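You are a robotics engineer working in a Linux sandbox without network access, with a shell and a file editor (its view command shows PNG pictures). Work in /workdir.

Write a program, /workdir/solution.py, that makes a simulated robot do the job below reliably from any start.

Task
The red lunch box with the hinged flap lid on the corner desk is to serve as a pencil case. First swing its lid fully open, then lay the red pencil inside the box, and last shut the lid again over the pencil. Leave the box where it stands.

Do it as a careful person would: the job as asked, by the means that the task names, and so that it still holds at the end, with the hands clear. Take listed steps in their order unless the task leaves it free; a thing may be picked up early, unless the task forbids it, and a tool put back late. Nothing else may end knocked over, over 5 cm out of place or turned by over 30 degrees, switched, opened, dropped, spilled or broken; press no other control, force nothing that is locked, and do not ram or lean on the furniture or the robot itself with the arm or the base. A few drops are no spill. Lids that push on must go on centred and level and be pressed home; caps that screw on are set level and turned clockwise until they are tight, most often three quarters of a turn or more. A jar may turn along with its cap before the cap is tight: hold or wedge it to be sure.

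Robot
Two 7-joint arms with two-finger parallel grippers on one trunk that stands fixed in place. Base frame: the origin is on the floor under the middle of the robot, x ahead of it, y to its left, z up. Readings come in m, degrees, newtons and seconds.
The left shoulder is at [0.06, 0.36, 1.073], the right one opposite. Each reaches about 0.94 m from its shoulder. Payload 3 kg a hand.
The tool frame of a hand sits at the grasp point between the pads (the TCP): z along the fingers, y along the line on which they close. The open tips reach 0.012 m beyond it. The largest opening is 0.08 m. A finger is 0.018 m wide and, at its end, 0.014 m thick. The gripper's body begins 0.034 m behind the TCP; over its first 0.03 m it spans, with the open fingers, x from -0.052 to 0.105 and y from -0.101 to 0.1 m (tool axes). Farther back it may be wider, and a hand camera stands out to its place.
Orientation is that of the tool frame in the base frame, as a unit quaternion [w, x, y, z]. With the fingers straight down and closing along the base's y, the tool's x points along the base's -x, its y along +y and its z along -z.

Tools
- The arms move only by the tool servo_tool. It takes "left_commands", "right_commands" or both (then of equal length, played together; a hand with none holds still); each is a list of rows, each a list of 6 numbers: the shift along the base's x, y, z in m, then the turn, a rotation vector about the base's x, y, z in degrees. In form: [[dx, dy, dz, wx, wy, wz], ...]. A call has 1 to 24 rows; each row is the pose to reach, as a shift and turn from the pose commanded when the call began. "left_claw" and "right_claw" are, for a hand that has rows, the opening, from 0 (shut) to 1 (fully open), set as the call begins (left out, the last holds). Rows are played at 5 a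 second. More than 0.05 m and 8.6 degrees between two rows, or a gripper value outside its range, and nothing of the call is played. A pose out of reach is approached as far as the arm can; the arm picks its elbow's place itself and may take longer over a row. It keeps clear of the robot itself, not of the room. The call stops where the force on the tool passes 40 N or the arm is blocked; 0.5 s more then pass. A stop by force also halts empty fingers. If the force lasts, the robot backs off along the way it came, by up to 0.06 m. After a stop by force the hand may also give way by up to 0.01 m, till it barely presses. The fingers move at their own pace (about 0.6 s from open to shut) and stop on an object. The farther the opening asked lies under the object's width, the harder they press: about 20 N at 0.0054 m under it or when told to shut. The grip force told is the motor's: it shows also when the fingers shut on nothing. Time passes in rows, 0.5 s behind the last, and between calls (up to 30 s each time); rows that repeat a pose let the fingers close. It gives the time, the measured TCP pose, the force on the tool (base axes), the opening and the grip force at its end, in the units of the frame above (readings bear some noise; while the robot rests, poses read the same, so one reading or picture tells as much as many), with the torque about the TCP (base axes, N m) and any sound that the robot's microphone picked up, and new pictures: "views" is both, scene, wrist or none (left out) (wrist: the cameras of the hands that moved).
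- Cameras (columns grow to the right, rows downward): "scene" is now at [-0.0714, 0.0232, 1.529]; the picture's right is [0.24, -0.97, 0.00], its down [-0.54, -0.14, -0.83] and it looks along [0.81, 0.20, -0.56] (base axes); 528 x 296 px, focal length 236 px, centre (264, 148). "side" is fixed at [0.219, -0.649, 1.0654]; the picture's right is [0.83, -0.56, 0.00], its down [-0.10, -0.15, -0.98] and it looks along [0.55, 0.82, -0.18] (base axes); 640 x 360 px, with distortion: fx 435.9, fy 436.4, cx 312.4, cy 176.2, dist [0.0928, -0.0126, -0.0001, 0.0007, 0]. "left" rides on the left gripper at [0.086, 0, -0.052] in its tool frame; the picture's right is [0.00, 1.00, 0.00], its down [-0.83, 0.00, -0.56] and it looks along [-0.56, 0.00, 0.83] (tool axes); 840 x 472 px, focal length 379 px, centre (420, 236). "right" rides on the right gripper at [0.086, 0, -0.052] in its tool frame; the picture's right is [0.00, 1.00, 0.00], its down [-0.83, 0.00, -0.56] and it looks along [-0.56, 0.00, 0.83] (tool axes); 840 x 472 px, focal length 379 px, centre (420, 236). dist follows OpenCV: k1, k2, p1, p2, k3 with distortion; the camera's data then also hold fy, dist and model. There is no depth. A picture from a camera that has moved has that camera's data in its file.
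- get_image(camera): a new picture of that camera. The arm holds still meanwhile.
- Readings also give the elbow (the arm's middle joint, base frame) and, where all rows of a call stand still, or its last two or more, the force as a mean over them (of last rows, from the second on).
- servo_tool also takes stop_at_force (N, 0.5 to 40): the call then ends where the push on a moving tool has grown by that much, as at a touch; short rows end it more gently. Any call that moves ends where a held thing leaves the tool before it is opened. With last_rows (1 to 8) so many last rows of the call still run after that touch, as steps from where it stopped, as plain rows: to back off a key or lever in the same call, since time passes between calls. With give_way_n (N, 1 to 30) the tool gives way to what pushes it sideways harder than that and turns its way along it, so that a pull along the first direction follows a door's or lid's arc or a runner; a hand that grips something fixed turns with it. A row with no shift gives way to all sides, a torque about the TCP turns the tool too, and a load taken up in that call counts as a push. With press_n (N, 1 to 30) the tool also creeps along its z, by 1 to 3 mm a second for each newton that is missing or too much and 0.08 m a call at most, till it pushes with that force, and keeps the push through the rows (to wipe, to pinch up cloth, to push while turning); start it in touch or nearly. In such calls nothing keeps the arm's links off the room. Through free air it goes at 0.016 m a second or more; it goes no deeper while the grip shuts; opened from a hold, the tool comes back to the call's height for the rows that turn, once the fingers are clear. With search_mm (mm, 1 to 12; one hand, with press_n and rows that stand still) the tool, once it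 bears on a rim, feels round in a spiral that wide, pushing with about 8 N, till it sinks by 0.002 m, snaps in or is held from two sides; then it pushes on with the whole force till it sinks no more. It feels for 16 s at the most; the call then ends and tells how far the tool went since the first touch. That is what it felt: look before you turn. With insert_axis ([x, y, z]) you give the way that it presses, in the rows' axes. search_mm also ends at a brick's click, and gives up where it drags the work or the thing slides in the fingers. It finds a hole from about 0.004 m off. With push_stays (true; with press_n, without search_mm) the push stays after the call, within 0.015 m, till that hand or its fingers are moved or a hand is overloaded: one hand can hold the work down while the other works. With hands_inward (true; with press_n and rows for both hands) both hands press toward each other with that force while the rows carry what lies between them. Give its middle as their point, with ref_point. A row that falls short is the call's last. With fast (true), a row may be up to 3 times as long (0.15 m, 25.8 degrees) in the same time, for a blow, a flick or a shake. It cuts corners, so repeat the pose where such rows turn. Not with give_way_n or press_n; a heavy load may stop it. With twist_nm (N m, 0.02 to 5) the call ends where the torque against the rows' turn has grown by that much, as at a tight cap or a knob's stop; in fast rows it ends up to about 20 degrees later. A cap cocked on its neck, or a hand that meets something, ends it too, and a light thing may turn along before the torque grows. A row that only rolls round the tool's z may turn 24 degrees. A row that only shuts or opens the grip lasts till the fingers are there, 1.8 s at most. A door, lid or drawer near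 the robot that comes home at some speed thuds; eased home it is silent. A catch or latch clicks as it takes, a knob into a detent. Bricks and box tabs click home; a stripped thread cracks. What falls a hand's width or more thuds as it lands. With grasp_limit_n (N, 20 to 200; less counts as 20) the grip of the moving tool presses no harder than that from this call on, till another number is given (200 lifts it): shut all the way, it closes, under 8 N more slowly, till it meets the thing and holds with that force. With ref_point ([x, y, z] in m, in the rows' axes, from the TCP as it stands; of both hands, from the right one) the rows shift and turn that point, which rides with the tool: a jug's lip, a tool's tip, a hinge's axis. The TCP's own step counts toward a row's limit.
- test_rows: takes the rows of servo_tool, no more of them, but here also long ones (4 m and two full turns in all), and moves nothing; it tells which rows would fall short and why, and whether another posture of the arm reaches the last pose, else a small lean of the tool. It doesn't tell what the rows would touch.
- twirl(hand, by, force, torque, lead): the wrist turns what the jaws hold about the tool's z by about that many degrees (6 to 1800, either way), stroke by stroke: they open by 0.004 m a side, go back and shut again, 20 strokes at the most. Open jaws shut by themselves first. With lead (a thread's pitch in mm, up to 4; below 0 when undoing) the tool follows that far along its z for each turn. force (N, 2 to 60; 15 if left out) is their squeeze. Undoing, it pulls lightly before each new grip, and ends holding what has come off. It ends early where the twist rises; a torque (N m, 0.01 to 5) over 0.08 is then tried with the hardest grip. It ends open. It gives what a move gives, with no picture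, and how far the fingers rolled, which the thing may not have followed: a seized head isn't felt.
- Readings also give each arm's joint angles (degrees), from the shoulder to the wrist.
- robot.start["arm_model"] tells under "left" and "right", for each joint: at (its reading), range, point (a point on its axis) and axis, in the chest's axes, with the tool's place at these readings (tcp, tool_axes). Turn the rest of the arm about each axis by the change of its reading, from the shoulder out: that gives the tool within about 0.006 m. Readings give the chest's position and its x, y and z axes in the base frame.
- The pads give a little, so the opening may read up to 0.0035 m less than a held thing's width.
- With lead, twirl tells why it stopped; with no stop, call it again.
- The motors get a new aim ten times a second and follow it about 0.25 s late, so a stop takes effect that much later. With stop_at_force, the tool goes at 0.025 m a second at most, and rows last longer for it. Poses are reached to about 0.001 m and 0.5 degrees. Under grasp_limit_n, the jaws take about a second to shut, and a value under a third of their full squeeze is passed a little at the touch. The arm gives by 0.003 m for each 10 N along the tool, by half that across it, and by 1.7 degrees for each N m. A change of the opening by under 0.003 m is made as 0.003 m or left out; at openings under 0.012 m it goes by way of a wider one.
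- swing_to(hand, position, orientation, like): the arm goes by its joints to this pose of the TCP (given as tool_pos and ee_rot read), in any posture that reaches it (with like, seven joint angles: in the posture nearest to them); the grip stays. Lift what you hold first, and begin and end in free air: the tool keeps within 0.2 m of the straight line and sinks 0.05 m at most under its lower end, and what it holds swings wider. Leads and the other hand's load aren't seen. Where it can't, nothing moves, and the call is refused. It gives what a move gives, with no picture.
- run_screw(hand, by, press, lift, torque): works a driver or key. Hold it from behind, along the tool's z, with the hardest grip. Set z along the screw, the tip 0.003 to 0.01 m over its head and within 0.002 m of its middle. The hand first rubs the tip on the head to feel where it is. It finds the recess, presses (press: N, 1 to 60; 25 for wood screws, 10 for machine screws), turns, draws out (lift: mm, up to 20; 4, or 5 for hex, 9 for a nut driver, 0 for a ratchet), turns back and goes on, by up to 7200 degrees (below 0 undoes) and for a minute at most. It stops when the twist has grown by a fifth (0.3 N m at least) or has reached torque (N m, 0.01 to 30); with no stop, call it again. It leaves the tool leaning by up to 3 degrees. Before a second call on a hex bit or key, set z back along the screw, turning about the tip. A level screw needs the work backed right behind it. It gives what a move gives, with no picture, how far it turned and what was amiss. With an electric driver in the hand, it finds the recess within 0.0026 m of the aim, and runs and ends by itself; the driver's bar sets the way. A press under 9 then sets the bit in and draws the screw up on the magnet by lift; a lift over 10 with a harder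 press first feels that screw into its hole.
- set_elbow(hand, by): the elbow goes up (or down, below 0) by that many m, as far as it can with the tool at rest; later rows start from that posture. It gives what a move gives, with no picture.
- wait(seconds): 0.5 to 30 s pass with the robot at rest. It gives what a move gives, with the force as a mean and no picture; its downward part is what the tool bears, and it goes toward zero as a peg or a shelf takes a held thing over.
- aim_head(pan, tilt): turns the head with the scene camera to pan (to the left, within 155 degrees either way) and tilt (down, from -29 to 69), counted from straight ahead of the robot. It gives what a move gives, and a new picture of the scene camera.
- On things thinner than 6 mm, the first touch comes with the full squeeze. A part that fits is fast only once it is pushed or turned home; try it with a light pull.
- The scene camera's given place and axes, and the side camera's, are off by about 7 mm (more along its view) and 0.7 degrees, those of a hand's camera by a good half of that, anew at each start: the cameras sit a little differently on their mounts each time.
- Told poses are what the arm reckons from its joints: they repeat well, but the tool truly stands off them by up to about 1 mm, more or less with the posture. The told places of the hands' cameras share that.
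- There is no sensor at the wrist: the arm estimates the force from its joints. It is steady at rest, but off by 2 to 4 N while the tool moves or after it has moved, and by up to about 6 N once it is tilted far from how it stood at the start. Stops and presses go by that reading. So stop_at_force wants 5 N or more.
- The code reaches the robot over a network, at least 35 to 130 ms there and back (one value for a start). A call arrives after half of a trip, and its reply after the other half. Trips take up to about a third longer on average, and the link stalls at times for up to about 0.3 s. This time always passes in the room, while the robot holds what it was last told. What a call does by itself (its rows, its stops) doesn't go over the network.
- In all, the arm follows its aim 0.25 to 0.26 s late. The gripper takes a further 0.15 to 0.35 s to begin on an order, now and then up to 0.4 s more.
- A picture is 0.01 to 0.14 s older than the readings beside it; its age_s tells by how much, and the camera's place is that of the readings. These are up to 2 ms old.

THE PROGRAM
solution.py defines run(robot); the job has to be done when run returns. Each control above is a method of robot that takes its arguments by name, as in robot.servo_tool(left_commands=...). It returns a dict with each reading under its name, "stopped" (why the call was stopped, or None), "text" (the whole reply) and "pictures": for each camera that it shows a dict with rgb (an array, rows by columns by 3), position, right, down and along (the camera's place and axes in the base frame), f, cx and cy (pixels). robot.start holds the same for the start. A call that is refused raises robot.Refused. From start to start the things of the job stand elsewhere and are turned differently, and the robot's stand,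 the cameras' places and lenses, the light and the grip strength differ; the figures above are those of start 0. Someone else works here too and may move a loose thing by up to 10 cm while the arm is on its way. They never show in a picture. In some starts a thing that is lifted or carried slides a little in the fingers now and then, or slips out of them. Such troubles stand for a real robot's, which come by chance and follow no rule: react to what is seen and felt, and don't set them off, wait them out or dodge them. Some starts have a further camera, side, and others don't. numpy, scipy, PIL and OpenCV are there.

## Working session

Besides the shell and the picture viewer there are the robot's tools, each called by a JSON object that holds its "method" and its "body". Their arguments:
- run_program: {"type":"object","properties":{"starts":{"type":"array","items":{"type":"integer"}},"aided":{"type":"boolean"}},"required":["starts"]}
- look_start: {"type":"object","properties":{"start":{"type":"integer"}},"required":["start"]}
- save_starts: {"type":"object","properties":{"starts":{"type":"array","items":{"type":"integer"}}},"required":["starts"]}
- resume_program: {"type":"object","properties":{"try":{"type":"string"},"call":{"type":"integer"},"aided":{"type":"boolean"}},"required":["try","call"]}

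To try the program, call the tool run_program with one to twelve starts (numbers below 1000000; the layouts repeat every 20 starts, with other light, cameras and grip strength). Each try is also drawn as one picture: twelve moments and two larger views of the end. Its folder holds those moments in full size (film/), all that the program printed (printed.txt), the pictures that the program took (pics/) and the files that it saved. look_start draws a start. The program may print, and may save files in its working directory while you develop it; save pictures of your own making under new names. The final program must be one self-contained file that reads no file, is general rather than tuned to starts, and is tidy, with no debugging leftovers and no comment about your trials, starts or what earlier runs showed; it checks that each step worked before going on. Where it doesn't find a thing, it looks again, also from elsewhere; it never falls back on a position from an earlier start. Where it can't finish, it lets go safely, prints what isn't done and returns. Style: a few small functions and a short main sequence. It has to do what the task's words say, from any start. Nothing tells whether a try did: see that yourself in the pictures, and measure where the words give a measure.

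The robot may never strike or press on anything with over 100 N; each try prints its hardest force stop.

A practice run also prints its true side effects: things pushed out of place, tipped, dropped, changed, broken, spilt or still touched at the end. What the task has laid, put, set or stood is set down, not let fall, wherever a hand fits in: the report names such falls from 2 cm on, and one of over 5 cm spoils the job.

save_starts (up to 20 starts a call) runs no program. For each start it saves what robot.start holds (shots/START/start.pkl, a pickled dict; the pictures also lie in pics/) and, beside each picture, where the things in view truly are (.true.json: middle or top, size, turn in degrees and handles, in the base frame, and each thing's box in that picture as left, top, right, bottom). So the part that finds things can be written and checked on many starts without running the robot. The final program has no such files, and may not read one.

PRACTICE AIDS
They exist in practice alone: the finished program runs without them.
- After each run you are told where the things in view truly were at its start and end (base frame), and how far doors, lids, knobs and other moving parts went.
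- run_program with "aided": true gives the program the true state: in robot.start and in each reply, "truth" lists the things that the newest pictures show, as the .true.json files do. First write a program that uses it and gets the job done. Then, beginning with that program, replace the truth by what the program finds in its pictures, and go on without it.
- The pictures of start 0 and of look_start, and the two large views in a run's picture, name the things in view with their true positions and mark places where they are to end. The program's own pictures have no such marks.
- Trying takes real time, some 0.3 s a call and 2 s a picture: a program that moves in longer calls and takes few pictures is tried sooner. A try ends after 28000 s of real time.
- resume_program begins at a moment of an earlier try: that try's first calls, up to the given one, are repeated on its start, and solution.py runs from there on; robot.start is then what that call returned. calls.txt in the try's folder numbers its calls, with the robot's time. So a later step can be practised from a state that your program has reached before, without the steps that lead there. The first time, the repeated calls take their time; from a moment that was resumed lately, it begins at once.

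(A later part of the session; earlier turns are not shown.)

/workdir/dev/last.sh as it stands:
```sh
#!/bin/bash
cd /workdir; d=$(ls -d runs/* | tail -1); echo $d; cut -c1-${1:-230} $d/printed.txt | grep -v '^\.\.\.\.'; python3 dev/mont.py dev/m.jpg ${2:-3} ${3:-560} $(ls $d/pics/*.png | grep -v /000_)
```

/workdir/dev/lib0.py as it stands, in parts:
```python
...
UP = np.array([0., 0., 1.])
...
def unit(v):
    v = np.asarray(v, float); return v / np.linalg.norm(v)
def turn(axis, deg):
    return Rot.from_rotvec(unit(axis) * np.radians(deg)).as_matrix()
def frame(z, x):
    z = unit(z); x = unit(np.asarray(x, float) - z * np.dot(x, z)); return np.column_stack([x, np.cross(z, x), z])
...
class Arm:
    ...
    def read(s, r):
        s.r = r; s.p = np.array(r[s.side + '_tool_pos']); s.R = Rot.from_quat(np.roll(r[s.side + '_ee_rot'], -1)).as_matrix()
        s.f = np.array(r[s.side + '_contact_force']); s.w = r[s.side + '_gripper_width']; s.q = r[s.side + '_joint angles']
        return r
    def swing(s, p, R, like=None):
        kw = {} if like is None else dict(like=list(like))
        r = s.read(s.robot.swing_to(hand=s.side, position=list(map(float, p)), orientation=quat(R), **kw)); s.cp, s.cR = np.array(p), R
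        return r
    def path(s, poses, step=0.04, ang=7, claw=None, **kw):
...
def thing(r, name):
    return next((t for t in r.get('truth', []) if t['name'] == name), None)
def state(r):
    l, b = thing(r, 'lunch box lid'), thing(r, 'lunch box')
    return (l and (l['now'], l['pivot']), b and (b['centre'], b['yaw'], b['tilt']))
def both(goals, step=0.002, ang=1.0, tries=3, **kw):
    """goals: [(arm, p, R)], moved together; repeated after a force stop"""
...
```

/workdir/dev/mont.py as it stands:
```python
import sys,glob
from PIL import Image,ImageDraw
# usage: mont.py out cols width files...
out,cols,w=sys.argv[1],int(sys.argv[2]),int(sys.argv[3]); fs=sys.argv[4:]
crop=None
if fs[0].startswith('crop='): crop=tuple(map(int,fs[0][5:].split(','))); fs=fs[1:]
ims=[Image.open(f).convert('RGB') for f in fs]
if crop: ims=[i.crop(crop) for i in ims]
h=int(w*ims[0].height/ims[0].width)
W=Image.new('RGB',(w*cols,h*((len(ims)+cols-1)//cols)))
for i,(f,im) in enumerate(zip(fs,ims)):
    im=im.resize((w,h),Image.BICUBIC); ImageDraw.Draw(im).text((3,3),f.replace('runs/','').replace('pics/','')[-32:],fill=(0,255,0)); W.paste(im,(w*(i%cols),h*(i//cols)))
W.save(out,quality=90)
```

{"method": "run_program", "body": {"starts": [19], "aided": true}}

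```text
start 19: the program ran to its end; ended at 38 s after 32 calls; force stops 1, the hardest at 40 N; side effects: lunch box was pushed out of place; lunch box is still touched; lunch box lid is still touched; picture: runs/022_start19/film.png
truly, at the start (base frame, m): lunch box lid middle [0.695, -0.105, 0.797], turned to -0.0 degrees (shut 0.0, open 105.0); pencil middle [0.551, 0.116, 0.734], turned -130.0 degrees; fleece wrap middle [0.77, -0.461, 0.79], its own corners [[1.067, -0.541, 0.765], [0.585, -0.187, 0.658], [0.689, -0.447, 0.42], [0.968, -0.583, 0.594]], 17% lying open; mug cover middle [0.865, 0.179, 0.834], turned 0.0 degrees; lunch box middle [0.698, -0.105, 0.752], turned -91.0 degrees; circuit sketch middle [0.607, 0.164, 0.73], its own corners [[0.499, 0.182, 0.73], [0.581, 0.058, 0.73], [0.714, 0.146, 0.73], [0.633, 0.27, 0.73]], 100% lying open; timing sketch middle [0.662, -0.068, 0.73], its own corners [[0.641, -0.221, 0.73], [0.791, -0.152, 0.73], [0.682, 0.084, 0.73], [0.532, 0.015, 0.731]], 100% lying open; mug middle [0.847, 0.182, 0.773], turned 170.0 degrees; memory card box middle [0.719, 0.331, 0.741], turned 20.0 degrees; silver first monitor middle [0.975, 0.389, 1.245], turned to 0.0 degrees (shut 0.0, open 25.0); test wire middle [0.834, 0.184, 0.731]; coaster middle [0.719, 0.331, 0.732], turned 0.0 degrees; pen middle [0.871, -0.2, 0.734], turned 0.0 degrees
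truly, at the end (base frame, m): lunch box lid middle [0.708, -0.091, 0.814], turned to 0.1 degrees (shut 0.0, open 105.0); pencil middle [0.551, 0.116, 0.734], turned -130.0 degrees; timing sketch middle [0.662, -0.067, 0.73], its own corners [[0.64, -0.22, 0.73], [0.79, -0.153, 0.73], [0.685, 0.085, 0.73], [0.534, 0.018, 0.731]], 100% lying open; lunch box middle [0.706, -0.098, 0.769], turned -99.0 degrees; circuit sketch middle [0.607, 0.164, 0.73], its own corners [[0.499, 0.182, 0.73], [0.581, 0.058, 0.73], [0.714, 0.146, 0.73], [0.633, 0.27, 0.73]], 100% lying open; test wire middle [0.834, 0.184, 0.731]; mug middle [0.847, 0.182, 0.773], turned 170.0 degrees; mug cover middle [0.865, 0.179, 0.834], turned 0.0 degrees; pen middle [0.871, -0.2, 0.734], turned 0.0 degrees; memory card box middle [0.719, 0.331, 0.741], turned 20.0 degrees; coaster middle [0.719, 0.331, 0.732], turned 0.0 degrees; fleece wrap middle [0.77, -0.461, 0.79], its own corners [[1.067, -0.541, 0.765], [0.585, -0.187, 0.658], [0.689, -0.447, 0.42], [0.968, -0.583, 0.594]], 17% lying open
truly, parts that move: lunch box lid turns from 0 (shut) to 105 (open) degrees: -0 at the start, -0 to 0.1 on the way, 0.1 at the end; silver first monitor turns from 0 (shut) to 25 (open) degrees: 0 at the start, 0 to 0 on the way, 0 at the end; office chair seat turns from 0 (shut) to 360 (open) degrees: -0 at the start, -0 to -0 on the way, -0 at the end
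 []
open 3.5 Lf [-5.3 10.8  1.8] Lp [ 78.4 134.6  -0.5] Rf [  3.4 -11.1  -0.8] T [-0.   -0.15 -0.48] Rp [148.8  -6.4   6.5] w 0.0 0.0 (-99.0, 5) []
open 4 Lf [-5.6 10.   2. ] Lp [ 78.4 134.3  -0.2] Rf [  4.3 -11.4   0.6] T [-0.16 -0.13 -0.35] Rp [149.2  -6.8   8.3] w 0.0 0.0 (-99.0, 6) []
open 5 Lf [-6.3 10.   2.5] Lp [ 78.4 134.1   0. ] Rf [  4.4 -10.1  -1.5] T [-0.18 -0.08 -0.43] Rp [149.   -6.2  11.2] w 0.0 0.0 (-99.0, 7) []
open 6 Lf [-5.8 10.1  3.6] Lp [ 78.5 134.    1.1] Rf [ 3.7 -9.8 -1.4] T [ 0.09 -0.17 -0.42] Rp [149.   -6.3  13.1] w 0.0 0.1 (-99.0, 7) []
open 7 Lf [-6.2  9.9  4.6] Lp [ 78.1 133.8   1.7] Rf [  6.4 -11.8  -1. ] T [ 0.3  -0.32 -0.26] Rp [148.5  -6.4  15.9] w 0.0 0.1 (-99.0, 8) []
open 8 Lf [-5.4 10.7  7. ] Lp [ 78.  133.7   2.8] Rf [  6.1 -12.4  -1.8] T [ 0.07 -0.47 -0.37] Rp [148.3  -6.1  18.2] w 0.0 0.1 (-99.0, 8) []
open 10 Lf [-5.7  9.8  8.2] Lp [ 77.6 133.8   4.1] Rf [  4.9 -10.6  -3.8] T [ 0.37 -0.61 -0.32] Rp [147.7  -5.9  23. ] w 0.0 0.1 (-99.0, 10) []
.........................................................................................................................................................................................................................................................................................................................................................................................................................................................................................................................................................................................................................................................................................................................................................................................................................................................................................................................................................................................................................................................................................................................................................................................................................................................................................................................................................................................................................................................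...................................................................................................
```

```bash
cd /workdir; dev/last.sh
```

```text
runs/022_start19
at Lf [ 0.1 -0.   0.2] Lp [127.1 259.7 341.4] Rf [ 1.5  0.2 -0.5] T [ 0.01 -0.03 -0.14] Rp [149.3  -3.4  -1.4] w 0.0801 -0.0 (-92.0, 0) []
grip Lf [-0.  -0.1  0.2] Lp [127.1 259.7 341.4] Rf [ 1.5  0.3 -0.6] T [ 0.01 -0.02 -0.13] Rp [149.2  -3.4  -1.4] w 0.0639 -0.0 (-92.0, 0) []
near Lf [-2.   0.5  2.3] Lp [ 92.2 135.2   7.2] Rf [ 2.   0.7 -0.9] T [ 0.07 -0.14 -0.13] Rp [149.   -3.2  -1.4] w 0.0639 -0.0 (-92.0, 0) []
press Lf [-1.6  3.4  0.3] Lp [ 91.6 117.    8. ] Rf [ 1.9 -1.1 -1.6] T [-0.01 -0.29 -0.17] Rp [149.   -3.7  -1.8] w 0.0642 -0.0 (-94.0, 0) []
press Lf [-2.1  4.5  1.1] Lp [ 91.3 115.5   8.2] Rf [ 2.  -2.8 -1.4] T [-0.07 -0.22 -0.13] Rp [149.2  -4.   -2. ] w 0.0645 -0.0 (-95.0, 0) []
press Lf [-2.5  6.2  1. ] Lp [ 90.9 114.7   8.7] Rf [ 2.6 -4.1 -1.5] T [-0.11 -0.32 -0.13] Rp [149.2  -4.5  -1.8] w 0.0645 -0.0 (-95.0, 0) []
down Lf [-2.2  5.4  2.3] Lp [ 90.6 114.7   6. ] Rf [ 2.4 -4.  -1.4] T [-0.11 -0.3  -0.14] Rp [149.1  -4.5  -1.8] w 0.0645 -0.0 (-95.0, 0) []
down Lf [-2.9  6.   3. ] Lp [ 90.5 114.8   2.8] Rf [ 2.7 -4.9 -1.4] T [-0.15 -0.27 -0.17] Rp [149.2  -4.9  -1.8] w 0.0645 -0.0 (-96.0, 0) []
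down Lf [-2.5  5.3  2.4] Lp [ 90.4 114.8   0.6] Rf [ 2.6 -4.3 -1.4] T [-0.05 -0.26 -0.19] Rp [149.1  -4.6  -1.8] w 0.0645 0.0 (-96.0, 0) []
down Lf [-1.1  5.2  9.2] Lp [ 9.020e+01  1.149e+02 -1.000e-01] Rf [ 2.6 -4.2 -0.9] T [-0.05 -0.25 -0.2 ] Rp [149.2  -4.5  -1.5] w 0.0645 -0.0 (-96.0, 0) []
down Lf [ 1.   6.3 15.6] Lp [ 90.  114.8  -0.3] Rf [ 2.2 -4.  -1.1] T [-0.06 -0.24 -0.19] Rp [149.3  -4.5  -1.5] w 0.0645 0.0 (-96.0, 0) []
   !! stopped in row 2 (left hand): the force on the tool passed its limit a []
squeeze Lf [-4.1  2.5  1.5] Lp [ 80.7 129.7   0.5] Rf [ 1.5 -3.2 -1.6] T [-0.04 -0.22 -0.28] Rp [151.3 -15.5  -4. ] w 0.0 0.0 (-96.0, 0) []
open 0.5 Lf [-5.9 11.   2.4] Lp [ 78.1 134.7  -0.3] Rf [  4.  -12.3  -1.6] T [ 0.13 -0.11 -0.5 ] Rp [149.   -7.6  -1.4] w 0.0 0.0 (-99.0, 2) []
open 1 Lf [-5.4 10.7  2.3] Lp [ 78.4 134.6  -0.2] Rf [  3.  -11.4  -1.4] T [-0.02  0.15 -0.49] Rp [149.4  -7.4   0.6] w 0.0 0.0 (-99.0, 2) []
open 1.5 Lf [-5.3 11.   2.3] Lp [ 78.3 134.7  -0.2] Rf [  3.5 -11.2  -1.8] T [-0.18  0.   -0.49] Rp [149.6  -7.    1.6] w 0.0 0.0 (-99.0, 3) []
open 2 Lf [-5.1 10.9  2.8] Lp [ 78.2 134.9  -0.3] Rf [  2.9 -10.4  -2.5] T [-0.   -0.06 -0.42] Rp [149.7  -6.8   2.7] w 0.0 0.0 (-99.0, 3) []
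open 2.5 Lf [-6.  10.6  1.7] Lp [ 78.2 134.7  -0.4] Rf [  3.8 -10.9  -0.7] T [-0.07  0.05 -0.48] Rp [149.   -6.8   4.4] w 0.0 0.0 (-99.0, 4) []
open 3 Lf [-5.5 11.1  1.7] Lp [ 78.3 134.8  -0.5] Rf [  3.9 -10.9  -0.7] T [-0.   -0.09 -0.52] Rp [149.   -6.4   5.9] w 0.0 0.0 (-99.0, 5) []
open 3.5 Lf [-5.3 10.8  1.8] Lp [ 78.4 134.6  -0.5] Rf [  3.4 -11.1  -0.8] T [-0.   -0.15 -0.48] Rp [148.8  -6.4   6.5] w 0.0 0.0 (-99.0, 5) []
open 4 Lf [-5.6 10.   2. ] Lp [ 78.4 134.3  -0.2] Rf [  4.3 -11.4   0.6] T [-0.16 -0.13 -0.35] Rp [149.2  -6.8   8.3] w 0.0 0.0 (-99.0, 6) []
open 5 Lf [-6.3 10.   2.5] Lp [ 78.4 134.1   0. ] Rf [  4.4 -10.1  -1.5] T [-0.18 -0.08 -0.43] Rp [149.   -6.2  11.2] w 0.0 0.0 (-99.0, 7) []
open 6 Lf [-5.8 10.1  3.6] Lp [ 78.5 134.    1.1] Rf [ 3.7 -9.8 -1.4] T [ 0.09 -0.17 -0.42] Rp [149.   -6.3  13.1] w 0.0 0.1 (-99.0, 7) []
open 7 Lf [-6.2  9.9  4.6] Lp [ 78.1 133.8   1.7] Rf [  6.4 -11.8  -1. ] T [ 0.3  -0.32 -0.26] Rp [148.5  -6.4  15.9] w 0.0 0.1 (-99.0, 8) []
open 8 Lf [-5.4 10.7  7. ] Lp [ 78.  133.7   2.8] Rf [  6.1 -12.4  -1.8] T [ 0.07 -0.47 -0.37] Rp [148.3  -6.1  18.2] w 0.0 0.1 (-99.0, 8) []
open 10 Lf [-5.7  9.8  8.2] Lp [ 77.6 133.8   4.1] Rf [  4.9 -10.6  -3.8] T [ 0.37 -0.61 -0.32] Rp [147.7  -5.9  23. ] w 0.0 0.1 (-99.0, 10) []
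```

```bash
cd /workdir; cat > dev/e21.py <<'EOF'
np.set_printoptions(suppress=True, linewidth=200)
def run(robot):
    L, A = Arm(robot, 'left'), Arm(robot, 'right')
    lid = thing(robot.start, 'lunch box lid')
    piv = np.array(lid['pivot']); h = np.array(lid['handles'][0]); n = unit(np.cross(lid['axis'], UP)); n = n * np.sign(n @ (h - piv)); a = -np.cross(UP, n)
    B = np.array([n, a, UP]); ax = np.cross(n, UP)
    def tilted(u, deg): return frame(u * np.sin(np.radians(deg)) - UP * np.cos(np.radians(deg)), UP)
    def say(t, r):
        L.read(r); A.read(r); s = state(r)
        print(t, 'Lf', np.round(B @ L.f, 1), 'Lp', np.round(B @ (L.p - piv) * 1000, 1), 'Rf', np.round(B @ A.f, 1), 'T', np.round(B @ np.array(r['right_wrist_torque']), 2), 'Rp', np.round(B @ (A.p - piv) * 1000, 1), 'w', A.w, s[0] and s[0][0], s[1] and s[1][1:], s[0] and B @ (s[0][1] - piv) * 1000 // 1, [l for l in r['text'].split('\n') if 'click' in l or 'thud' in l or 'reach' in l or 'short' in l])
    ro = np.radians(8)
    R0 = frame(-UP, n)
    p0 = h + n * .006; p0[2] = .779
    A.go(p0 + n * .015 + UP * .1, R0)
    A.go(p0 + n * .015, R0, step=.02)
    say('at', A.go(p0, R0, step=.003))
    say('grip', A.path([(p0, R0)] * 6, claw=0, grasp_limit_n=200))
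    q = piv + n * .092 + a * .120; q[2] = .783; Rq = tilted(-a, 50)
    L.go(L.p * [1, 1, 0] + [-.1, 0, .98], claw=0)
    L.swing(q + a * .07 + UP * .1, Rq)
    say('near', L.go(q + a * .015, step=.02))
    def pose(d, roll=0):
        T = turn(ax, d); return piv + T @ (p0 - piv), T @ R0
    def go(d, **kw): return both([(L, q, Rq), (A, *pose(d))], **kw)
    q = q - a * .003
    say('press', go(0))
    while L.f @ a < 5:
        q = q - a * .002; say('press', go(0))
    while L.f[2] < 16 and q[2] > .755:
        q = q - UP * .003; say('down', go(0))
    say('let', A.path([(p0, R0)] * 4, claw=1))
    R0 = frame(-UP * np.cos(ro) - a * np.sin(ro), n)
    p0 = h + n * .006 - a * .004; p0[2] = .7738
    A.path([(p0 + a * .004, R0), (p0, R0)], step=.003, ang=3)
    say('hook', A.r)
    say('squeeze', A.path([(p0, R0)] * 6, claw=0, grasp_limit_n=200))
    for d in (.5, 1, 1.5, 2, 2.5, 3, 3.5, 4, 5, 6, 7, 8, 10, 12):
        if A.w < .02: break
        r = go(d); say('open %s' % d, r)
        if state(A.r)[1] and state(A.r)[1][2] > 7: break
    robot.get_image(camera='left'); robot.get_image(camera='right'); robot.get_image(camera='scene')
    print('.' * 10)
EOF
cat dev/lib0.py dev/e21.py > solution.py
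```

```text
(no output)
```

{"method": "run_program", "body": {"starts": [19], "aided": true}}

```text
start 19: the program ran to its end; ended at 30 s after 21 calls; force stops 0; side effects: none; picture: runs/023_start19/film.png
truly, at the start (base frame, m): lunch box lid middle [0.695, -0.105, 0.797], turned to -0.0 degrees (shut 0.0, open 105.0); pencil middle [0.551, 0.116, 0.734], turned -130.0 degrees; fleece wrap middle [0.77, -0.461, 0.79], its own corners [[1.067, -0.541, 0.765], [0.585, -0.187, 0.658], [0.689, -0.447, 0.42], [0.968, -0.583, 0.594]], 17% lying open; mug cover middle [0.865, 0.179, 0.834], turned 0.0 degrees; lunch box middle [0.698, -0.105, 0.752], turned -91.0 degrees; circuit sketch middle [0.607, 0.164, 0.73], its own corners [[0.499, 0.182, 0.73], [0.581, 0.058, 0.73], [0.714, 0.146, 0.73], [0.633, 0.27, 0.73]], 100% lying open; timing sketch middle [0.662, -0.068, 0.73], its own corners [[0.641, -0.221, 0.73], [0.791, -0.152, 0.73], [0.682, 0.084, 0.73], [0.532, 0.015, 0.731]], 100% lying open; mug middle [0.847, 0.182, 0.773], turned 170.0 degrees; memory card box middle [0.719, 0.331, 0.741], turned 20.0 degrees; silver first monitor middle [0.975, 0.389, 1.245], turned to 0.0 degrees (shut 0.0, open 25.0); test wire middle [0.834, 0.184, 0.731]; coaster middle [0.719, 0.331, 0.732], turned 0.0 degrees; pen middle [0.871, -0.2, 0.734], turned 0.0 degrees
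truly, at the end (base frame, m): lunch box lid middle [0.708, -0.117, 0.797], turned to -0.0 degrees (shut 0.0, open 105.0); pencil middle [0.551, 0.116, 0.734], turned -130.0 degrees; timing sketch middle [0.663, -0.068, 0.73], its own corners [[0.642, -0.22, 0.73], [0.792, -0.152, 0.73], [0.684, 0.085, 0.73], [0.534, 0.016, 0.731]], 100% lying open; lunch box middle [0.711, -0.117, 0.752], turned -100.0 degrees; circuit sketch middle [0.607, 0.164, 0.73], its own corners [[0.499, 0.182, 0.73], [0.581, 0.058, 0.73], [0.714, 0.146, 0.73], [0.633, 0.27, 0.73]], 100% lying open; test wire middle [0.834, 0.184, 0.731]; mug middle [0.847, 0.182, 0.773], turned 170.0 degrees; mug cover middle [0.865, 0.179, 0.834], turned 0.0 degrees; pen middle [0.871, -0.2, 0.734], turned 0.0 degrees; memory card box middle [0.719, 0.331, 0.741], turned 20.0 degrees; coaster middle [0.719, 0.331, 0.732], turned 0.0 degrees; fleece wrap middle [0.77, -0.461, 0.79], its own corners [[1.067, -0.541, 0.765], [0.585, -0.187, 0.658], [0.689, -0.447, 0.42], [0.968, -0.583, 0.594]], 17% lying open
truly, parts that move: lunch box lid turns from 0 (shut) to 105 (open) degrees: -0 at the start, -0 to -0 on the way, -0 at the end; silver first monitor turns from 0 (shut) to 25 (open) degrees: 0 at the start, 0 to 0 on the way, 0 at the end
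at Lf [-0.2  0.2  0.3] Lp [127.  260.  341.4] Rf [ 1.1  0.4 -2.2] T [ 0.01 -0.22 -0.11] Rp [148.9   0.9   4.2] w 0.0801 -0.0 (-91.0, 0) [0. 0. 0.] []
grip Lf [-0.1  0.1  0.3] Lp [127.  259.9 341.4] Rf [ 0.9  0.7 -2.2] T [ 0.01 -0.23 -0.14] Rp [149.    0.9   4. ] w 0.0696 -0.0 (-91.0, 0) [0. 0. 0.] []
near Lf [-1.9  0.   1.2] Lp [ 91.7 135.5   8.2] Rf [ 1.7  0.9 -2.4] T [ 0.1  -0.09 -0.21] Rp [149.1   0.9   4.1] w 0.0696 -0.0 (-91.0, 0) [0. 0. 0.] []
press Lf [-2.2  4.2  0.2] Lp [ 91.6 118.4   8.3] Rf [ 1.4 -1.8 -2.2] T [ 0.04 -0.1  -0.22] Rp [149.    0.3   4.3] w 0.0696 -0.0 (-92.0, 0) [-1. -1.  0.] []
press Lf [-1.9  5.5  0.6] Lp [ 91.3 117.5   8.6] Rf [ 1.2 -3.6 -2. ] T [ 0.04 -0.04 -0.35] Rp [148.9  -0.2   4.2] w 0.0696 -0.0 (-92.0, 0) [-1. -2.  0.] []
down Lf [-1.8  5.6  1.9] Lp [ 90.5 117.6   6.2] Rf [ 0.7 -4.1 -2.4] T [ 0.02 -0.01 -0.34] Rp [148.8  -0.6   4.2] w 0.0696 -0.0 (-92.0, 0) [-1. -3.  0.] []
down Lf [-2.   6.1  3.2] Lp [ 90.  118.3   2.5] Rf [ 1.2 -4.4 -1.5] T [ 0.02 -0.08 -0.35] Rp [148.7  -0.8   4.1] w 0.0696 -0.0 (-92.0, 0) [-1. -3.  0.] []
down Lf [-2.1  5.5  4.1] Lp [ 90.7 117.8   0.6] Rf [ 0.8 -4.3 -2.5] T [-0.1  -0.03 -0.49] Rp [148.8  -0.8   4.2] w 0.0696 -0.0 (-92.0, 0) [-1. -3.  0.] []
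down Lf [-3.   5.4  9.4] Lp [ 90.4 117.9   0.1] Rf [ 0.4 -4.2 -2.5] T [ 0.01 -0.12 -0.49] Rp [148.8  -0.6   4.3] w 0.0696 0.0 (-92.0, 0) [-1. -3.  0.] []
down Lf [-0.9  6.3 15.9] Lp [ 90.5 117.8  -0.2] Rf [-0.1 -3.8 -2.4] T [ 0.07 -0.11 -0.63] Rp [148.8  -0.6   4.4] w 0.0696 0.0 (-92.0, 0) [-1. -3.  0.] []
down Lf [ 2.2  8.7 23.4] Lp [ 89.8 118.2  -0.6] Rf [-0.8 -4.4 -2.3] T [ 0.04 -0.09 -0.48] Rp [148.7  -0.7   4.4] w 0.0696 -0.0 (-92.0, 0) [-1. -4.  0.] []
let Lf [-1.6  1.   1.1] Lp [ 92.  115.3 -10.4] Rf [ 0.3  0.4 -1.6] T [ 0.08 -0.06 -0.12] Rp [149.3   0.9   4.1] w 0.0798 -0.0 (-92.0, 0) [-2. -6.  0.] []
hook Lf [-1.3  0.7  0.9] Lp [ 92.  115.4 -10.4] Rf [-0.6  0.7 -0.6] T [-0.01 -0.05 -0.3 ] Rp [149.1  -2.8  -1.6] w 0.0798 -0.0 (-92.0, 0) [-3. -6.  0.] []
squeeze Lf [-0.3  0.3  0.9] Lp [ 92.  115.3 -10.3] Rf [-1.2  0.2 -0.8] T [-0.25  0.04 -0.29] Rp [149.4  -3.2  -1.6] w 0.0 -0.0 (-100.0, 0) [-13. -22.   0.] []
..........
```

```bash
cd /workdir; dev/last.sh | head -24
```

```text
runs/023_start19
at Lf [-0.2  0.2  0.3] Lp [127.  260.  341.4] Rf [ 1.1  0.4 -2.2] T [ 0.01 -0.22 -0.11] Rp [148.9   0.9   4.2] w 0.0801 -0.0 (-91.0, 0) [0. 0. 0.] []
grip Lf [-0.1  0.1  0.3] Lp [127.  259.9 341.4] Rf [ 0.9  0.7 -2.2] T [ 0.01 -0.23 -0.14] Rp [149.    0.9   4. ] w 0.0696 -0.0 (-91.0, 0) [0. 0. 0.] []
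near Lf [-1.9  0.   1.2] Lp [ 91.7 135.5   8.2] Rf [ 1.7  0.9 -2.4] T [ 0.1  -0.09 -0.21] Rp [149.1   0.9   4.1] w 0.0696 -0.0 (-91.0, 0) [0. 0. 0.] []
press Lf [-2.2  4.2  0.2] Lp [ 91.6 118.4   8.3] Rf [ 1.4 -1.8 -2.2] T [ 0.04 -0.1  -0.22] Rp [149.    0.3   4.3] w 0.0696 -0.0 (-92.0, 0) [-1. -1.  0.] []
press Lf [-1.9  5.5  0.6] Lp [ 91.3 117.5   8.6] Rf [ 1.2 -3.6 -2. ] T [ 0.04 -0.04 -0.35] Rp [148.9  -0.2   4.2] w 0.0696 -0.0 (-92.0, 0) [-1. -2.  0.] []
down Lf [-1.8  5.6  1.9] Lp [ 90.5 117.6   6.2] Rf [ 0.7 -4.1 -2.4] T [ 0.02 -0.01 -0.34] Rp [148.8  -0.6   4.2] w 0.0696 -0.0 (-92.0, 0) [-1. -3.  0.] []
down Lf [-2.   6.1  3.2] Lp [ 90.  118.3   2.5] Rf [ 1.2 -4.4 -1.5] T [ 0.02 -0.08 -0.35] Rp [148.7  -0.8   4.1] w 0.0696 -0.0 (-92.0, 0) [-1. -3.  0.] []
down Lf [-2.1  5.5  4.1] Lp [ 90.7 117.8   0.6] Rf [ 0.8 -4.3 -2.5] T [-0.1  -0.03 -0.49] Rp [148.8  -0.8   4.2] w 0.0696 -0.0 (-92.0, 0) [-1. -3.  0.] []
down Lf [-3.   5.4  9.4] Lp [ 90.4 117.9   0.1] Rf [ 0.4 -4.2 -2.5] T [ 0.01 -0.12 -0.49] Rp [148.8  -0.6   4.3] w 0.0696 0.0 (-92.0, 0) [-1. -3.  0.] []
down Lf [-0.9  6.3 15.9] Lp [ 90.5 117.8  -0.2] Rf [-0.1 -3.8 -2.4] T [ 0.07 -0.11 -0.63] Rp [148.8  -0.6   4.4] w 0.0696 0.0 (-92.0, 0) [-1. -3.  0.] []
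down Lf [ 2.2  8.7 23.4] Lp [ 89.8 118.2  -0.6] Rf [-0.8 -4.4 -2.3] T [ 0.04 -0.09 -0.48] Rp [148.7  -0.7   4.4] w 0.0696 -0.0 (-92.0, 0) [-1. -4.  0.] []
let Lf [-1.6  1.   1.1] Lp [ 92.  115.3 -10.4] Rf [ 0.3  0.4 -1.6] T [ 0.08 -0.06 -0.12] Rp [149.3   0.9   4.1] w 0.0798 -0.0 (-92.0, 0) [-2. -6.  0.] []
hook Lf [-1.3  0.7  0.9] Lp [ 92.  115.4 -10.4] Rf [-0.6  0.7 -0.6] T [-0.01 -0.05 -0.3 ] Rp [149.1  -2.8  -1.6] w 0.0798 -0.0 (-92.0, 0) [-3. -6.  0.] []
squeeze Lf [-0.3  0.3  0.9] Lp [ 92.  115.3 -10.3] Rf [-1.2  0.2 -0.8] T [-0.25  0.04 -0.29] Rp [149.4  -3.2  -1.6] w 0.0 -0.0 (-100.0, 0) [-13. -22.   0.] []
```

```bash
cd /workdir; for i in 5 6 7 8 9 10; do echo "== e$i"; grep -n -i "tilt\|frame(" dev/e$i.py | cut -c1-190; done; cut -c1-150 runs/011_start19/printed.txt | grep -v '^\.\.\.' | head -40
```

```text
== e5
13:    rub('desk flat', np.array([.57, .30, .743]), frame(-UP, -X), (.005, .012, .02, 0))
14:    rub('desk pitch', np.array([.57, .30, .746]), turn(Y, -20) @ frame(-UP, -X), (.005, .012, .02, 0))
15:    rub('desk roll', np.array([.57, .30, .746]), turn(X, 15) @ frame(-UP, -X), (.005, .012, .02, 0))
16:    A.go([.698, -.26, .9], frame(-UP, -X), claw=0); A.go([.698, -.235, .775], step=.02); A.go([.698, -.222, .775], step=.003)
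17:    L.go([.6, .05, .92], frame(-UP, Y))
18:    rub('lid flat', np.array([.698, -.04, .815]), frame(-UP, Y), (-.005, -.012, -.02, -.028, -.015, -.005))
19:    rub('lid pitch', np.array([.698, -.04, .818]), turn(X, -20) @ frame(-UP, Y), (-.005, -.012, -.02, -.028, -.04, -.025, -.015))
== e6
9:    R0 = frame(-UP, n)
15:    tilt = np.radians(65)
16:    z = a * np.sin(tilt) - UP * np.cos(tilt)
17:    RL = frame(z, UP)
== e7
11:    R0 = frame(-UP - n * 0 - a * .5, -a)
28:    def tilted(u, deg): return frame(u * np.sin(np.radians(deg)) - UP * np.cos(np.radians(deg)), UP)
29:    rub('closed60', tilted(a, 60), q, a, 0, True)
30:    rub('closed45', tilted(a, 45), q + UP * .002, a, 0)
31:    rub('closed60 yaw', tilted(turn(UP, 20) @ a, 60), q, a, 0)
32:    rub('closed60 lid', tilted(a, 60), q + UP * .022, a, 0)
== e8
8:    def tilted(u, deg): return frame(u * np.sin(np.radians(deg)) - UP * np.cos(np.radians(deg)), UP)
11:    A.go(s + a * .03 + UP * .15, tilted(-a, 25), claw=.1); A.go(s + a * .02, step=.02); say('stop', A.go(s, step=.004))
14:    L.swing(q - a * .07 + UP * .1, tilted(a, 45))
== e9
== e10
6:    def tilted(u, deg): return frame(u * np.sin(np.radians(deg)) - UP * np.cos(np.radians(deg)), UP)
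10:    R0 = turn(ax, -10) @ frame(-UP, n)
18:    L.swing(q - a * .07 + UP * .1, tilted(a, 45))
0 L [0.6903 0.0016 0.7762] [ 2.2 15.1  6.5] R -0.2328 [  0.3 -11.9   1.1] W 234.4 (0.0, [[0.626, -0.116, 0.781]]) ([0.698, -0.118, 0.752], -92.0, 0) [
push 0 L [ 6.915e-01 -3.000e-04  7.766e-01] [ 1.4 19.6  7.2] R -0.2343 [  0.4 -14.4   1.4] W 234.0 (0.0, [[0.626, -0.117, 0.781]]) ([0.698, -0.12, 0.7
push 1 L [ 0.6916 -0.002   0.7766] [ 0.5 22.1  7.8] R -0.2359 [  0.3 -16.6   2.2] W 233.9 (0.0, [[0.626, -0.119, 0.781]]) ([0.698, -0.121, 0.752], -92
push 2 L [ 0.6928 -0.0041  0.7767] [ 1.2 24.9  7.9] R -0.2382 [ -0.3 -20.1   3.4] W 234.1 (0.0, [[0.627, -0.121, 0.781]]) ([0.699, -0.124, 0.752], -92
push 3 L [ 0.6937 -0.0061  0.7766] [ 1.9 27.7  7.7] R -0.24 [ -0.7 -23.    3.9] W 233.9 (0.0, [[0.628, -0.123, 0.781]]) ([0.7, -0.126, 0.752], -92.0, 
push 4 L [ 0.6941 -0.006   0.7769] [1.2 1.  0.2] R -0.2405 [-0.7 -1.3 -0.5] W 234.5 (-0.0, [[0.626, -0.125, 0.781]]) ([0.698, -0.126, 0.752], -91.0, 0
push 5 L [ 0.6946 -0.0079  0.7768] [1.  5.9 2.1] R -0.2419 [-0.6 -4.1 -0.1] W 234.0 (-0.0, [[0.627, -0.125, 0.781]]) ([0.699, -0.128, 0.752], -92.0, 0
push 6 L [ 0.6946 -0.0099  0.777 ] [1.4 9.3 2.1] R -0.2437 [-0.6 -6.8  0.7] W 233.8 (0.0, [[0.626, -0.127, 0.781]]) ([0.698, -0.129, 0.752], -92.0, 0)
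push 7 L [ 0.6954 -0.0122  0.777 ] [ 0.8 12.9  2.1] R -0.2458 [-1.1 -9.8  1.5] W 233.6 (0.0, [[0.627, -0.129, 0.781]]) ([0.699, -0.132, 0.752], -92.0,
up 0 L [ 0.6957 -0.0123  0.7775] [ 0.9 12.3  0.1] R -0.2458 [ -1.2 -10.    1.6] W 233.5 (0.0, [[0.627, -0.129, 0.781]]) ([0.699, -0.132, 0.752], -92.0
up 1 L [ 0.6954 -0.0124  0.7788] [ 1.  12.1 -0.9] R -0.2461 [ -1.2 -10.6   1.6] W 233.7 (0.0, [[0.627, -0.129, 0.782]]) ([0.699, -0.132, 0.752], -92.0
up 2 L [ 0.695  -0.0127  0.7813] [ 0.9 12.1 -1.1] R -0.2465 [ -1.3 -10.9   1.5] W 233.8 (0.0, [[0.627, -0.129, 0.783]]) ([0.699, -0.132, 0.754], -92.0
up 3 L [ 0.6949 -0.0122  0.7834] [ 0.6 11.3 -1.7] R -0.2464 [ -1.2 -10.8   1.3] W 234.2 (0.0, [[0.627, -0.129, 0.784]]) ([0.699, -0.131, 0.755], -92.0
```

```bash
cd /workdir; cat > dev/e22.py <<'EOF'
np.set_printoptions(suppress=True, linewidth=200)
def run(robot):
    L, A = Arm(robot, 'left'), Arm(robot, 'right')
    def boxframe(r):
        lid = thing(r, 'lunch box lid')
        piv = np.array(lid['pivot']); h = np.array(lid['handles'][0]); n = unit((h - piv) * [1, 1, 0]); a = -np.cross(UP, n)
        return piv, n, a
    piv, n, a = boxframe(robot.start)
    def say(t, r):
        L.read(r); A.read(r); s = state(r); B = np.array([n, a, UP])
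        print(t, 'Lf', np.round(B @ L.f, 1), 'edge', np.round(B @ (L.p + L.R @ e - piv) * 1000, 1), 'cmd', np.round(B @ (q - piv) * 1000, 1)[1:], 'Rf', np.round(a @ A.f, 1), s[1] and s[1][1:], s[0] and B @ (s[0][1] - piv) * 1000 // 1)
    def zt(deg): return -a * np.sin(np.radians(deg)) - UP * np.cos(np.radians(deg))
    Rs = frame(a * .5 - UP * .866, UP)
    def stop(off): return piv + n * .085 - a * (.105 + off) - Rs @ [.009, 0, .012] + UP * .006
    A.go(stop(.03) + UP * .12, Rs, claw=0); A.go(stop(.02), step=.02)
    L.go(L.p * [1, 1, 0] + [-.1, 0, .98], claw=0)
    for name, deg, cam, e, claw in [('A30', 30, 'out', (-.009, 0, .012), 0), ('B15', 15, 'out', (-.009, 0, .012), 0), ('C35', 35, 'back', (0, .04, .012), 1), ('D25', 25, 'back', (0, -.014, .012), 0)]:
        piv, n, a = boxframe(A.r)
        A.go(stop(0), step=.004)
        Rq = frame(zt(deg), a if cam == 'out' else -n); e = np.array(e, float)
        if cam == 'back' and Rq[:, 1] @ a < 0: e[1] *= -1
        q = piv + n * .092 + a * .115; q[2] = .780
        def go(**kw): return L.go(q - Rq @ e, Rq, **kw)
        L.swing(q - Rq @ e + a * .03 + UP * .08, Rq)
        go(step=.02, claw=claw); f0 = L.f @ a
        q = q - a * .009
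        for k in range(10):
            q = q - a * .0015; go(step=.003)
            if L.f @ a - f0 > 3.5: break
        say(name + ' in', L.r)
        q = q - UP * .002
        for k in range(8):
            q = q - UP * .003; r = go(step=.002); say(' down', r)
            if L.f[2] > 22 or (L.p + L.R @ e)[2] < .768: break
        say(' free', A.go(stop(.012), step=.002))
        say(' wait', robot.wait(seconds=2))
        L.go(L.cp + a * .004 + UP * .012, step=.003); L.go(L.cp + a * .02 + UP * .1, step=.02)
        A.read(L.r)
    print('.' * 1500)
EOF
cat dev/lib0.py dev/e22.py > solution.py
```

```text
(no output)
```

{"method": "run_program", "body": {"starts": [19], "aided": true}}

```text
start 19: the program ran to its end; ended at 95 s after 66 calls; force stops 3, the hardest at 40 N; side effects: fleece is still touched; picture: runs/024_start19/film.png
truly, at the start (base frame, m): lunch box lid middle [0.695, -0.105, 0.797], turned to -0.0 degrees (shut 0.0, open 105.0); pencil middle [0.551, 0.116, 0.734], turned -130.0 degrees; fleece wrap middle [0.77, -0.461, 0.79], its own corners [[1.067, -0.541, 0.765], [0.585, -0.187, 0.658], [0.689, -0.447, 0.42], [0.968, -0.583, 0.594]], 17% lying open; mug cover middle [0.865, 0.179, 0.834], turned 0.0 degrees; lunch box middle [0.698, -0.105, 0.752], turned -91.0 degrees; circuit sketch middle [0.607, 0.164, 0.73], its own corners [[0.499, 0.182, 0.73], [0.581, 0.058, 0.73], [0.714, 0.146, 0.73], [0.633, 0.27, 0.73]], 100% lying open; timing sketch middle [0.662, -0.068, 0.73], its own corners [[0.641, -0.221, 0.73], [0.791, -0.152, 0.73], [0.682, 0.084, 0.73], [0.532, 0.015, 0.731]], 100% lying open; mug middle [0.847, 0.182, 0.773], turned 170.0 degrees; memory card box middle [0.719, 0.331, 0.741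], turned 20.0 degrees; silver first monitor middle [0.975, 0.389, 1.245], turned to 0.0 degrees (shut 0.0, open 25.0); test wire middle [0.834, 0.184, 0.731]; coaster middle [0.719, 0.331, 0.732], turned 0.0 degrees; pen middle [0.871, -0.2, 0.734], turned 0.0 degrees
truly, at the end (base frame, m): lunch box lid middle [0.699, -0.122, 0.797], turned to -0.0 degrees (shut 0.0, open 105.0); pencil middle [0.551, 0.116, 0.734], turned -130.0 degrees; lunch box middle [0.702, -0.122, 0.752], turned -91.0 degrees; timing sketch middle [0.664, -0.071, 0.73], its own corners [[0.636, -0.223, 0.73], [0.789, -0.161, 0.73], [0.693, 0.08, 0.73], [0.539, 0.018, 0.731]], 100% lying open; pen middle [0.871, -0.2, 0.734], turned 0.0 degrees; circuit sketch middle [0.607, 0.164, 0.73], its own corners [[0.499, 0.182, 0.73], [0.581, 0.058, 0.73], [0.714, 0.146, 0.73], [0.633, 0.27, 0.73]], 100% lying open; fleece wrap middle [0.769, -0.462, 0.79], its own corners [[1.067, -0.541, 0.765], [0.585, -0.187, 0.658], [0.69, -0.448, 0.42], [0.968, -0.583, 0.594]], 18% lying open; mug cover middle [0.865, 0.179, 0.834], turned 0.0 degrees; mug middle [0.847, 0.182, 0.773], turned 170.0 degrees; test wire middle [0.834, 0.184, 0.731]; memory card box middle [0.719, 0.331, 0.741], turned 20.0 degrees; coaster middle [0.719, 0.331, 0.732], turned 0.0 degrees; office chair seat middle [0.915, -0.376, 0.556], turned to -0.0 degrees (shut 0.0, open 360.0)
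truly, parts that move: lunch box lid turns from 0 (shut) to 105 (open) degrees: -0 at the start, -0 to -0 on the way, -0 at the end; silver first monitor turns from 0 (shut) to 25 (open) degrees: 0 at the start, 0 to 0 on the way, 0 at the end; office chair seat turns from 0 (shut) to 360 (open) degrees: -0 at the start, -0 to -0 on the way, -0 at the end
  -6.] Rf -1.2 (-91.0, 0) [-1. -4.  0.]
 down Lf [-1.7  2.3  1.9] edge [ 92.2 100.6  -9.3] cmd [100.  -9.] Rf -1.4 (-91.0, 0) [-2. -4.  0.]
 free Lf [-1.  -0.7  1.7] edge [ 91.5 100.1  -8.8] cmd [100.  -9.] Rf 1.6 (-91.0, 0) [-2. -5.  0.]
 wait Lf [-1.  -0.6  1.8] edge [ 91.4 100.2  -8.8] cmd [100.  -9.] Rf 1.6 (-91.0, 0) [-2. -5.  0.]
D25 in Lf [-1.1  3.8  1. ] edge [91.6 98.8  5.4] cmd [97.  5.] Rf -1.4 (-91.0, 0) [-1. -5.  0.]
 down Lf [0.4 4.  8.3] edge [90.3 98.6  4.1] cmd [97.  0.] Rf -2.1 (-91.0, 0) [-1. -5.  0.]
 down Lf [-0.7  4.1  9.6] edge [90.4 99.3  2.1] cmd [97. -3.] Rf -1.9 (-91.0, 0) [-1. -5.  0.]
 down Lf [-1.4  3.8  5.6] edge [90.8 98.3 -4.2] cmd [97. -6.] Rf -3.5 (-91.0, 0) [-2. -5.  0.]
 down Lf [-1.   3.   5.1] edge [91.1 98.5 -7.4] cmd [97. -9.] Rf -3.0 (-91.0, 0) [-3. -5.  0.]
 free Lf [-0.9 -0.5  0.9] edge [92.  97.2 -9.1] cmd [97. -9.] Rf 1.0 (-91.0, 0) [-3. -6.  0.]
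 wait Lf [-0.9 -0.5  1.2] edge [92.  97.2 -9.1] cmd [97. -9.] Rf 0.8 (-91.0, 0) [-3. -6.  0.]
............................................................................................................................................................................................................................................................................................................................................................................................................................................................................................................................................................................................................................................................................................................................................................................................................................................................................................................................................................................................................................................................................................................................................................................................................................................................................................................................................................................................................................................................................................................................................................
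```

```bash
cd /workdir; dev/last.sh 2>/dev/null | head -60
```

```text
runs/024_start19
A30 in Lf [-2.2  4.4  0.6] edge [ 91.8 102.5   5.7] cmd [101.5   5. ] Rf -1.5 (-91.0, 0) [-1. -1.  0.]
 down Lf [-2.4  4.2  2. ] edge [ 91.8 102.9   0.8] cmd [101.5   0. ] Rf -2.3 (-91.0, 0) [-1. -1.  0.]
 down Lf [-1.5  3.7  4.8] edge [ 91.2 102.8  -0.7] cmd [101.5  -3. ] Rf -1.9 (-91.0, 0) [-1. -1.  0.]
 down Lf [-0.4  4.2  8.6] edge [ 90.8 102.9  -1.3] cmd [101.5  -6. ] Rf -1.7 (-91.0, 0) [-1. -1.  0.]
 down Lf [ 0.5  5.8 16.1] edge [ 90.8 102.9  -1.2] cmd [101.5  -9. ] Rf -1.9 (-91.0, 0) [-1. -2.  0.]
 down Lf [ 1.9  6.3 19.8] edge [ 90.7 102.9  -1.3] cmd [101.5 -12. ] Rf -1.9 (-91.0, 0) [-1. -2.  0.]
 down Lf [ 5.2  7.3 28.4] edge [ 90.  102.4  -1.4] cmd [101.5 -15. ] Rf -3.0 (-92.0, 0) [-1. -2.  0.]
   !! stopped in row 3 (left hand): the force on the tool passed its limit a []
 free Lf [-2.6  0.1  0.1] edge [ 89.1 101.2  -1. ] cmd [101.5 -15. ] Rf -0.7 (-92.0, 0) [-2. -4.  0.]
 wait Lf [-2.7  0.1 -0.2] edge [ 89.2 102.2  -1.5] cmd [101.5 -15. ] Rf -0.5 (-90.0, 0) [-1. -1.  0.]
B15 in Lf [-0.2  4.8  0.8] edge [ 91.5 102.7   5.4] cmd [101.5   5. ] Rf -2.8 (-90.0, 0) [-2. -1.  0.]
 down Lf [0.  5.5 2.2] edge [ 92.1 103.1   0.5] cmd [101.5   0. ] Rf -3.7 (-90.0, 0) [-2. -1.  0.]
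   !! stopped in row 2 (left hand): the force on the tool passed its limit a []
 down Lf [-0.9  0.5 -0.4] edge [ 91.9 103.1  -0.8] cmd [101.5  -3. ] Rf -0.2 (-90.0, 0) [-1. -2.  0.]
 down Lf [0.2 2.9 9.2] edge [ 90.7 102.2  -1. ] cmd [101.5  -6. ] Rf -0.6 (-91.0, 0) [-2. -3.  0.]
   !! stopped in row 2 (left hand): the force on the tool passed its limit a []
 down Lf [-1.1  0.2 -0.5] edge [ 90.6 102.1  -2.6] cmd [101.5  -9. ] Rf -0.2 (-91.0, 0) [-3. -4.  0.]
 down Lf [-1.7 -1.3  1.7] edge [ 91.  101.6 -10.8] cmd [101.5 -12. ] Rf 0.3 (-91.0, 0) [-3. -4.  0.]
 free Lf [-1.7 -1.3  1.8] edge [ 91.1 101.5 -10.7] cmd [101.5 -12. ] Rf 2.0 (-91.0, 0) [-3. -4.  0.]
 wait Lf [-1.8 -1.3  1.7] edge [ 91.1 101.5 -10.7] cmd [101.5 -12. ] Rf 2.1 (-91.0, 0) [-3. -4.  0.]
C35 in Lf [-1.   2.6 -0.2] edge [ 91.9 101.    5.4] cmd [100.   5.] Rf 0.7 (-90.0, 0) [-1. -2.  0.]
 down Lf [0.4 3.7 2.8] edge [ 91.3 101.    1.4] cmd [100.   0.] Rf -1.1 (-91.0, 0) [-1. -4.  0.]
 down Lf [-0.3  3.2  4.5] edge [ 91.5 100.5  -0.9] cmd [100.  -3.] Rf -1.2 (-91.0, 0) [-1. -4.  0.]
 down Lf [1.1 3.7 9.1] edge [ 91.1 100.6  -1.4] cmd [100.  -6.] Rf -1.2 (-91.0, 0) [-1. -4.  0.]
 down Lf [-1.7  2.3  1.9] edge [ 92.2 100.6  -9.3] cmd [100.  -9.] Rf -1.4 (-91.0, 0) [-2. -4.  0.]
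 free Lf [-1.  -0.7  1.7] edge [ 91.5 100.1  -8.8] cmd [100.  -9.] Rf 1.6 (-91.0, 0) [-2. -5.  0.]
 wait Lf [-1.  -0.6  1.8] edge [ 91.4 100.2  -8.8] cmd [100.  -9.] Rf 1.6 (-91.0, 0) [-2. -5.  0.]
D25 in Lf [-1.1  3.8  1. ] edge [91.6 98.8  5.4] cmd [97.  5.] Rf -1.4 (-91.0, 0) [-1. -5.  0.]
 down Lf [0.4 4.  8.3] edge [90.3 98.6  4.1] cmd [97.  0.] Rf -2.1 (-91.0, 0) [-1. -5.  0.]
 down Lf [-0.7  4.1  9.6] edge [90.4 99.3  2.1] cmd [97. -3.] Rf -1.9 (-91.0, 0) [-1. -5.  0.]
 down Lf [-1.4  3.8  5.6] edge [90.8 98.3 -4.2] cmd [97. -6.] Rf -3.5 (-91.0, 0) [-2. -5.  0.]
 down Lf [-1.   3.   5.1] edge [91.1 98.5 -7.4] cmd [97. -9.] Rf -3.0 (-91.0, 0) [-3. -5.  0.]
 free Lf [-0.9 -0.5  0.9] edge [92.  97.2 -9.1] cmd [97. -9.] Rf 1.0 (-91.0, 0) [-3. -6.  0.]
 wait Lf [-0.9 -0.5  1.2] edge [92.  97.2 -9.1] cmd [97. -9.] Rf 0.8 (-91.0, 0) [-3. -6.  0.]
```

```bash
cd /workdir; cat > dev/e23.py <<'EOF'
np.set_printoptions(suppress=True, linewidth=200)
def run(robot):
    L = Arm(robot, 'left')
    def boxframe(r):
        lid = thing(r, 'lunch box lid')
        piv = np.array(lid['pivot']); h = np.array(lid['handles'][0]); n = unit((h - piv) * [1, 1, 0]); a = -np.cross(UP, n)
        return piv, n, a
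    piv, n, a = boxframe(robot.start)
    def say(t, r):
        L.read(r); s = state(r); B = np.array([n, a, UP])
        print(t, 'Lf', np.round(B @ L.f, 1), 'edge', np.round(B @ (L.p + L.R @ e - piv) * 1000, 1), 'cmd', np.round(B @ (q - piv) * 1000, 1)[1:], s[1] and s[1][1:], s[0] and B @ (s[0][1] - piv) * 1000 // 1)
    def zt(deg): return -a * np.sin(np.radians(deg)) - UP * np.cos(np.radians(deg))
    L.go(L.p * [1, 1, 0] + [-.1, 0, .98], claw=0)
    e = np.array([-.009, 0, .012])
    for i, deg in enumerate((30, 20, 35, 25, 30, 20, 10)):
        piv, n, a = boxframe(L.r)
        Rq = frame(zt(deg), a)
        q = piv + n * .088 + a * .112; q[2] = .780
        def go(**kw): return L.go(q - Rq @ e, Rq, **kw)
        if i == 0: L.swing(q - Rq @ e + a * .03 + UP * .08, Rq)
        go(step=.02)
        q = q - a * .0105; go(step=.003)
        q = q - a * .001 - UP * .007; say('%d touch' % deg, go(step=.002))
        for k in range(2):
            q = q - a * .0007 - UP * .006; r = go(step=.0015); say(' down', r)
            if r['stopped'] or (L.p + L.R @ e)[2] < .768: break
        else:
            say(' wait', robot.wait(seconds=6))
        L.go(L.cp + UP * .012, step=.003); L.go(L.cp + a * .02 + UP * .02, step=.02)
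    print('.' * 1500)
EOF
cat dev/lib0.py dev/e23.py > solution.py
```

```text
(no output)
```

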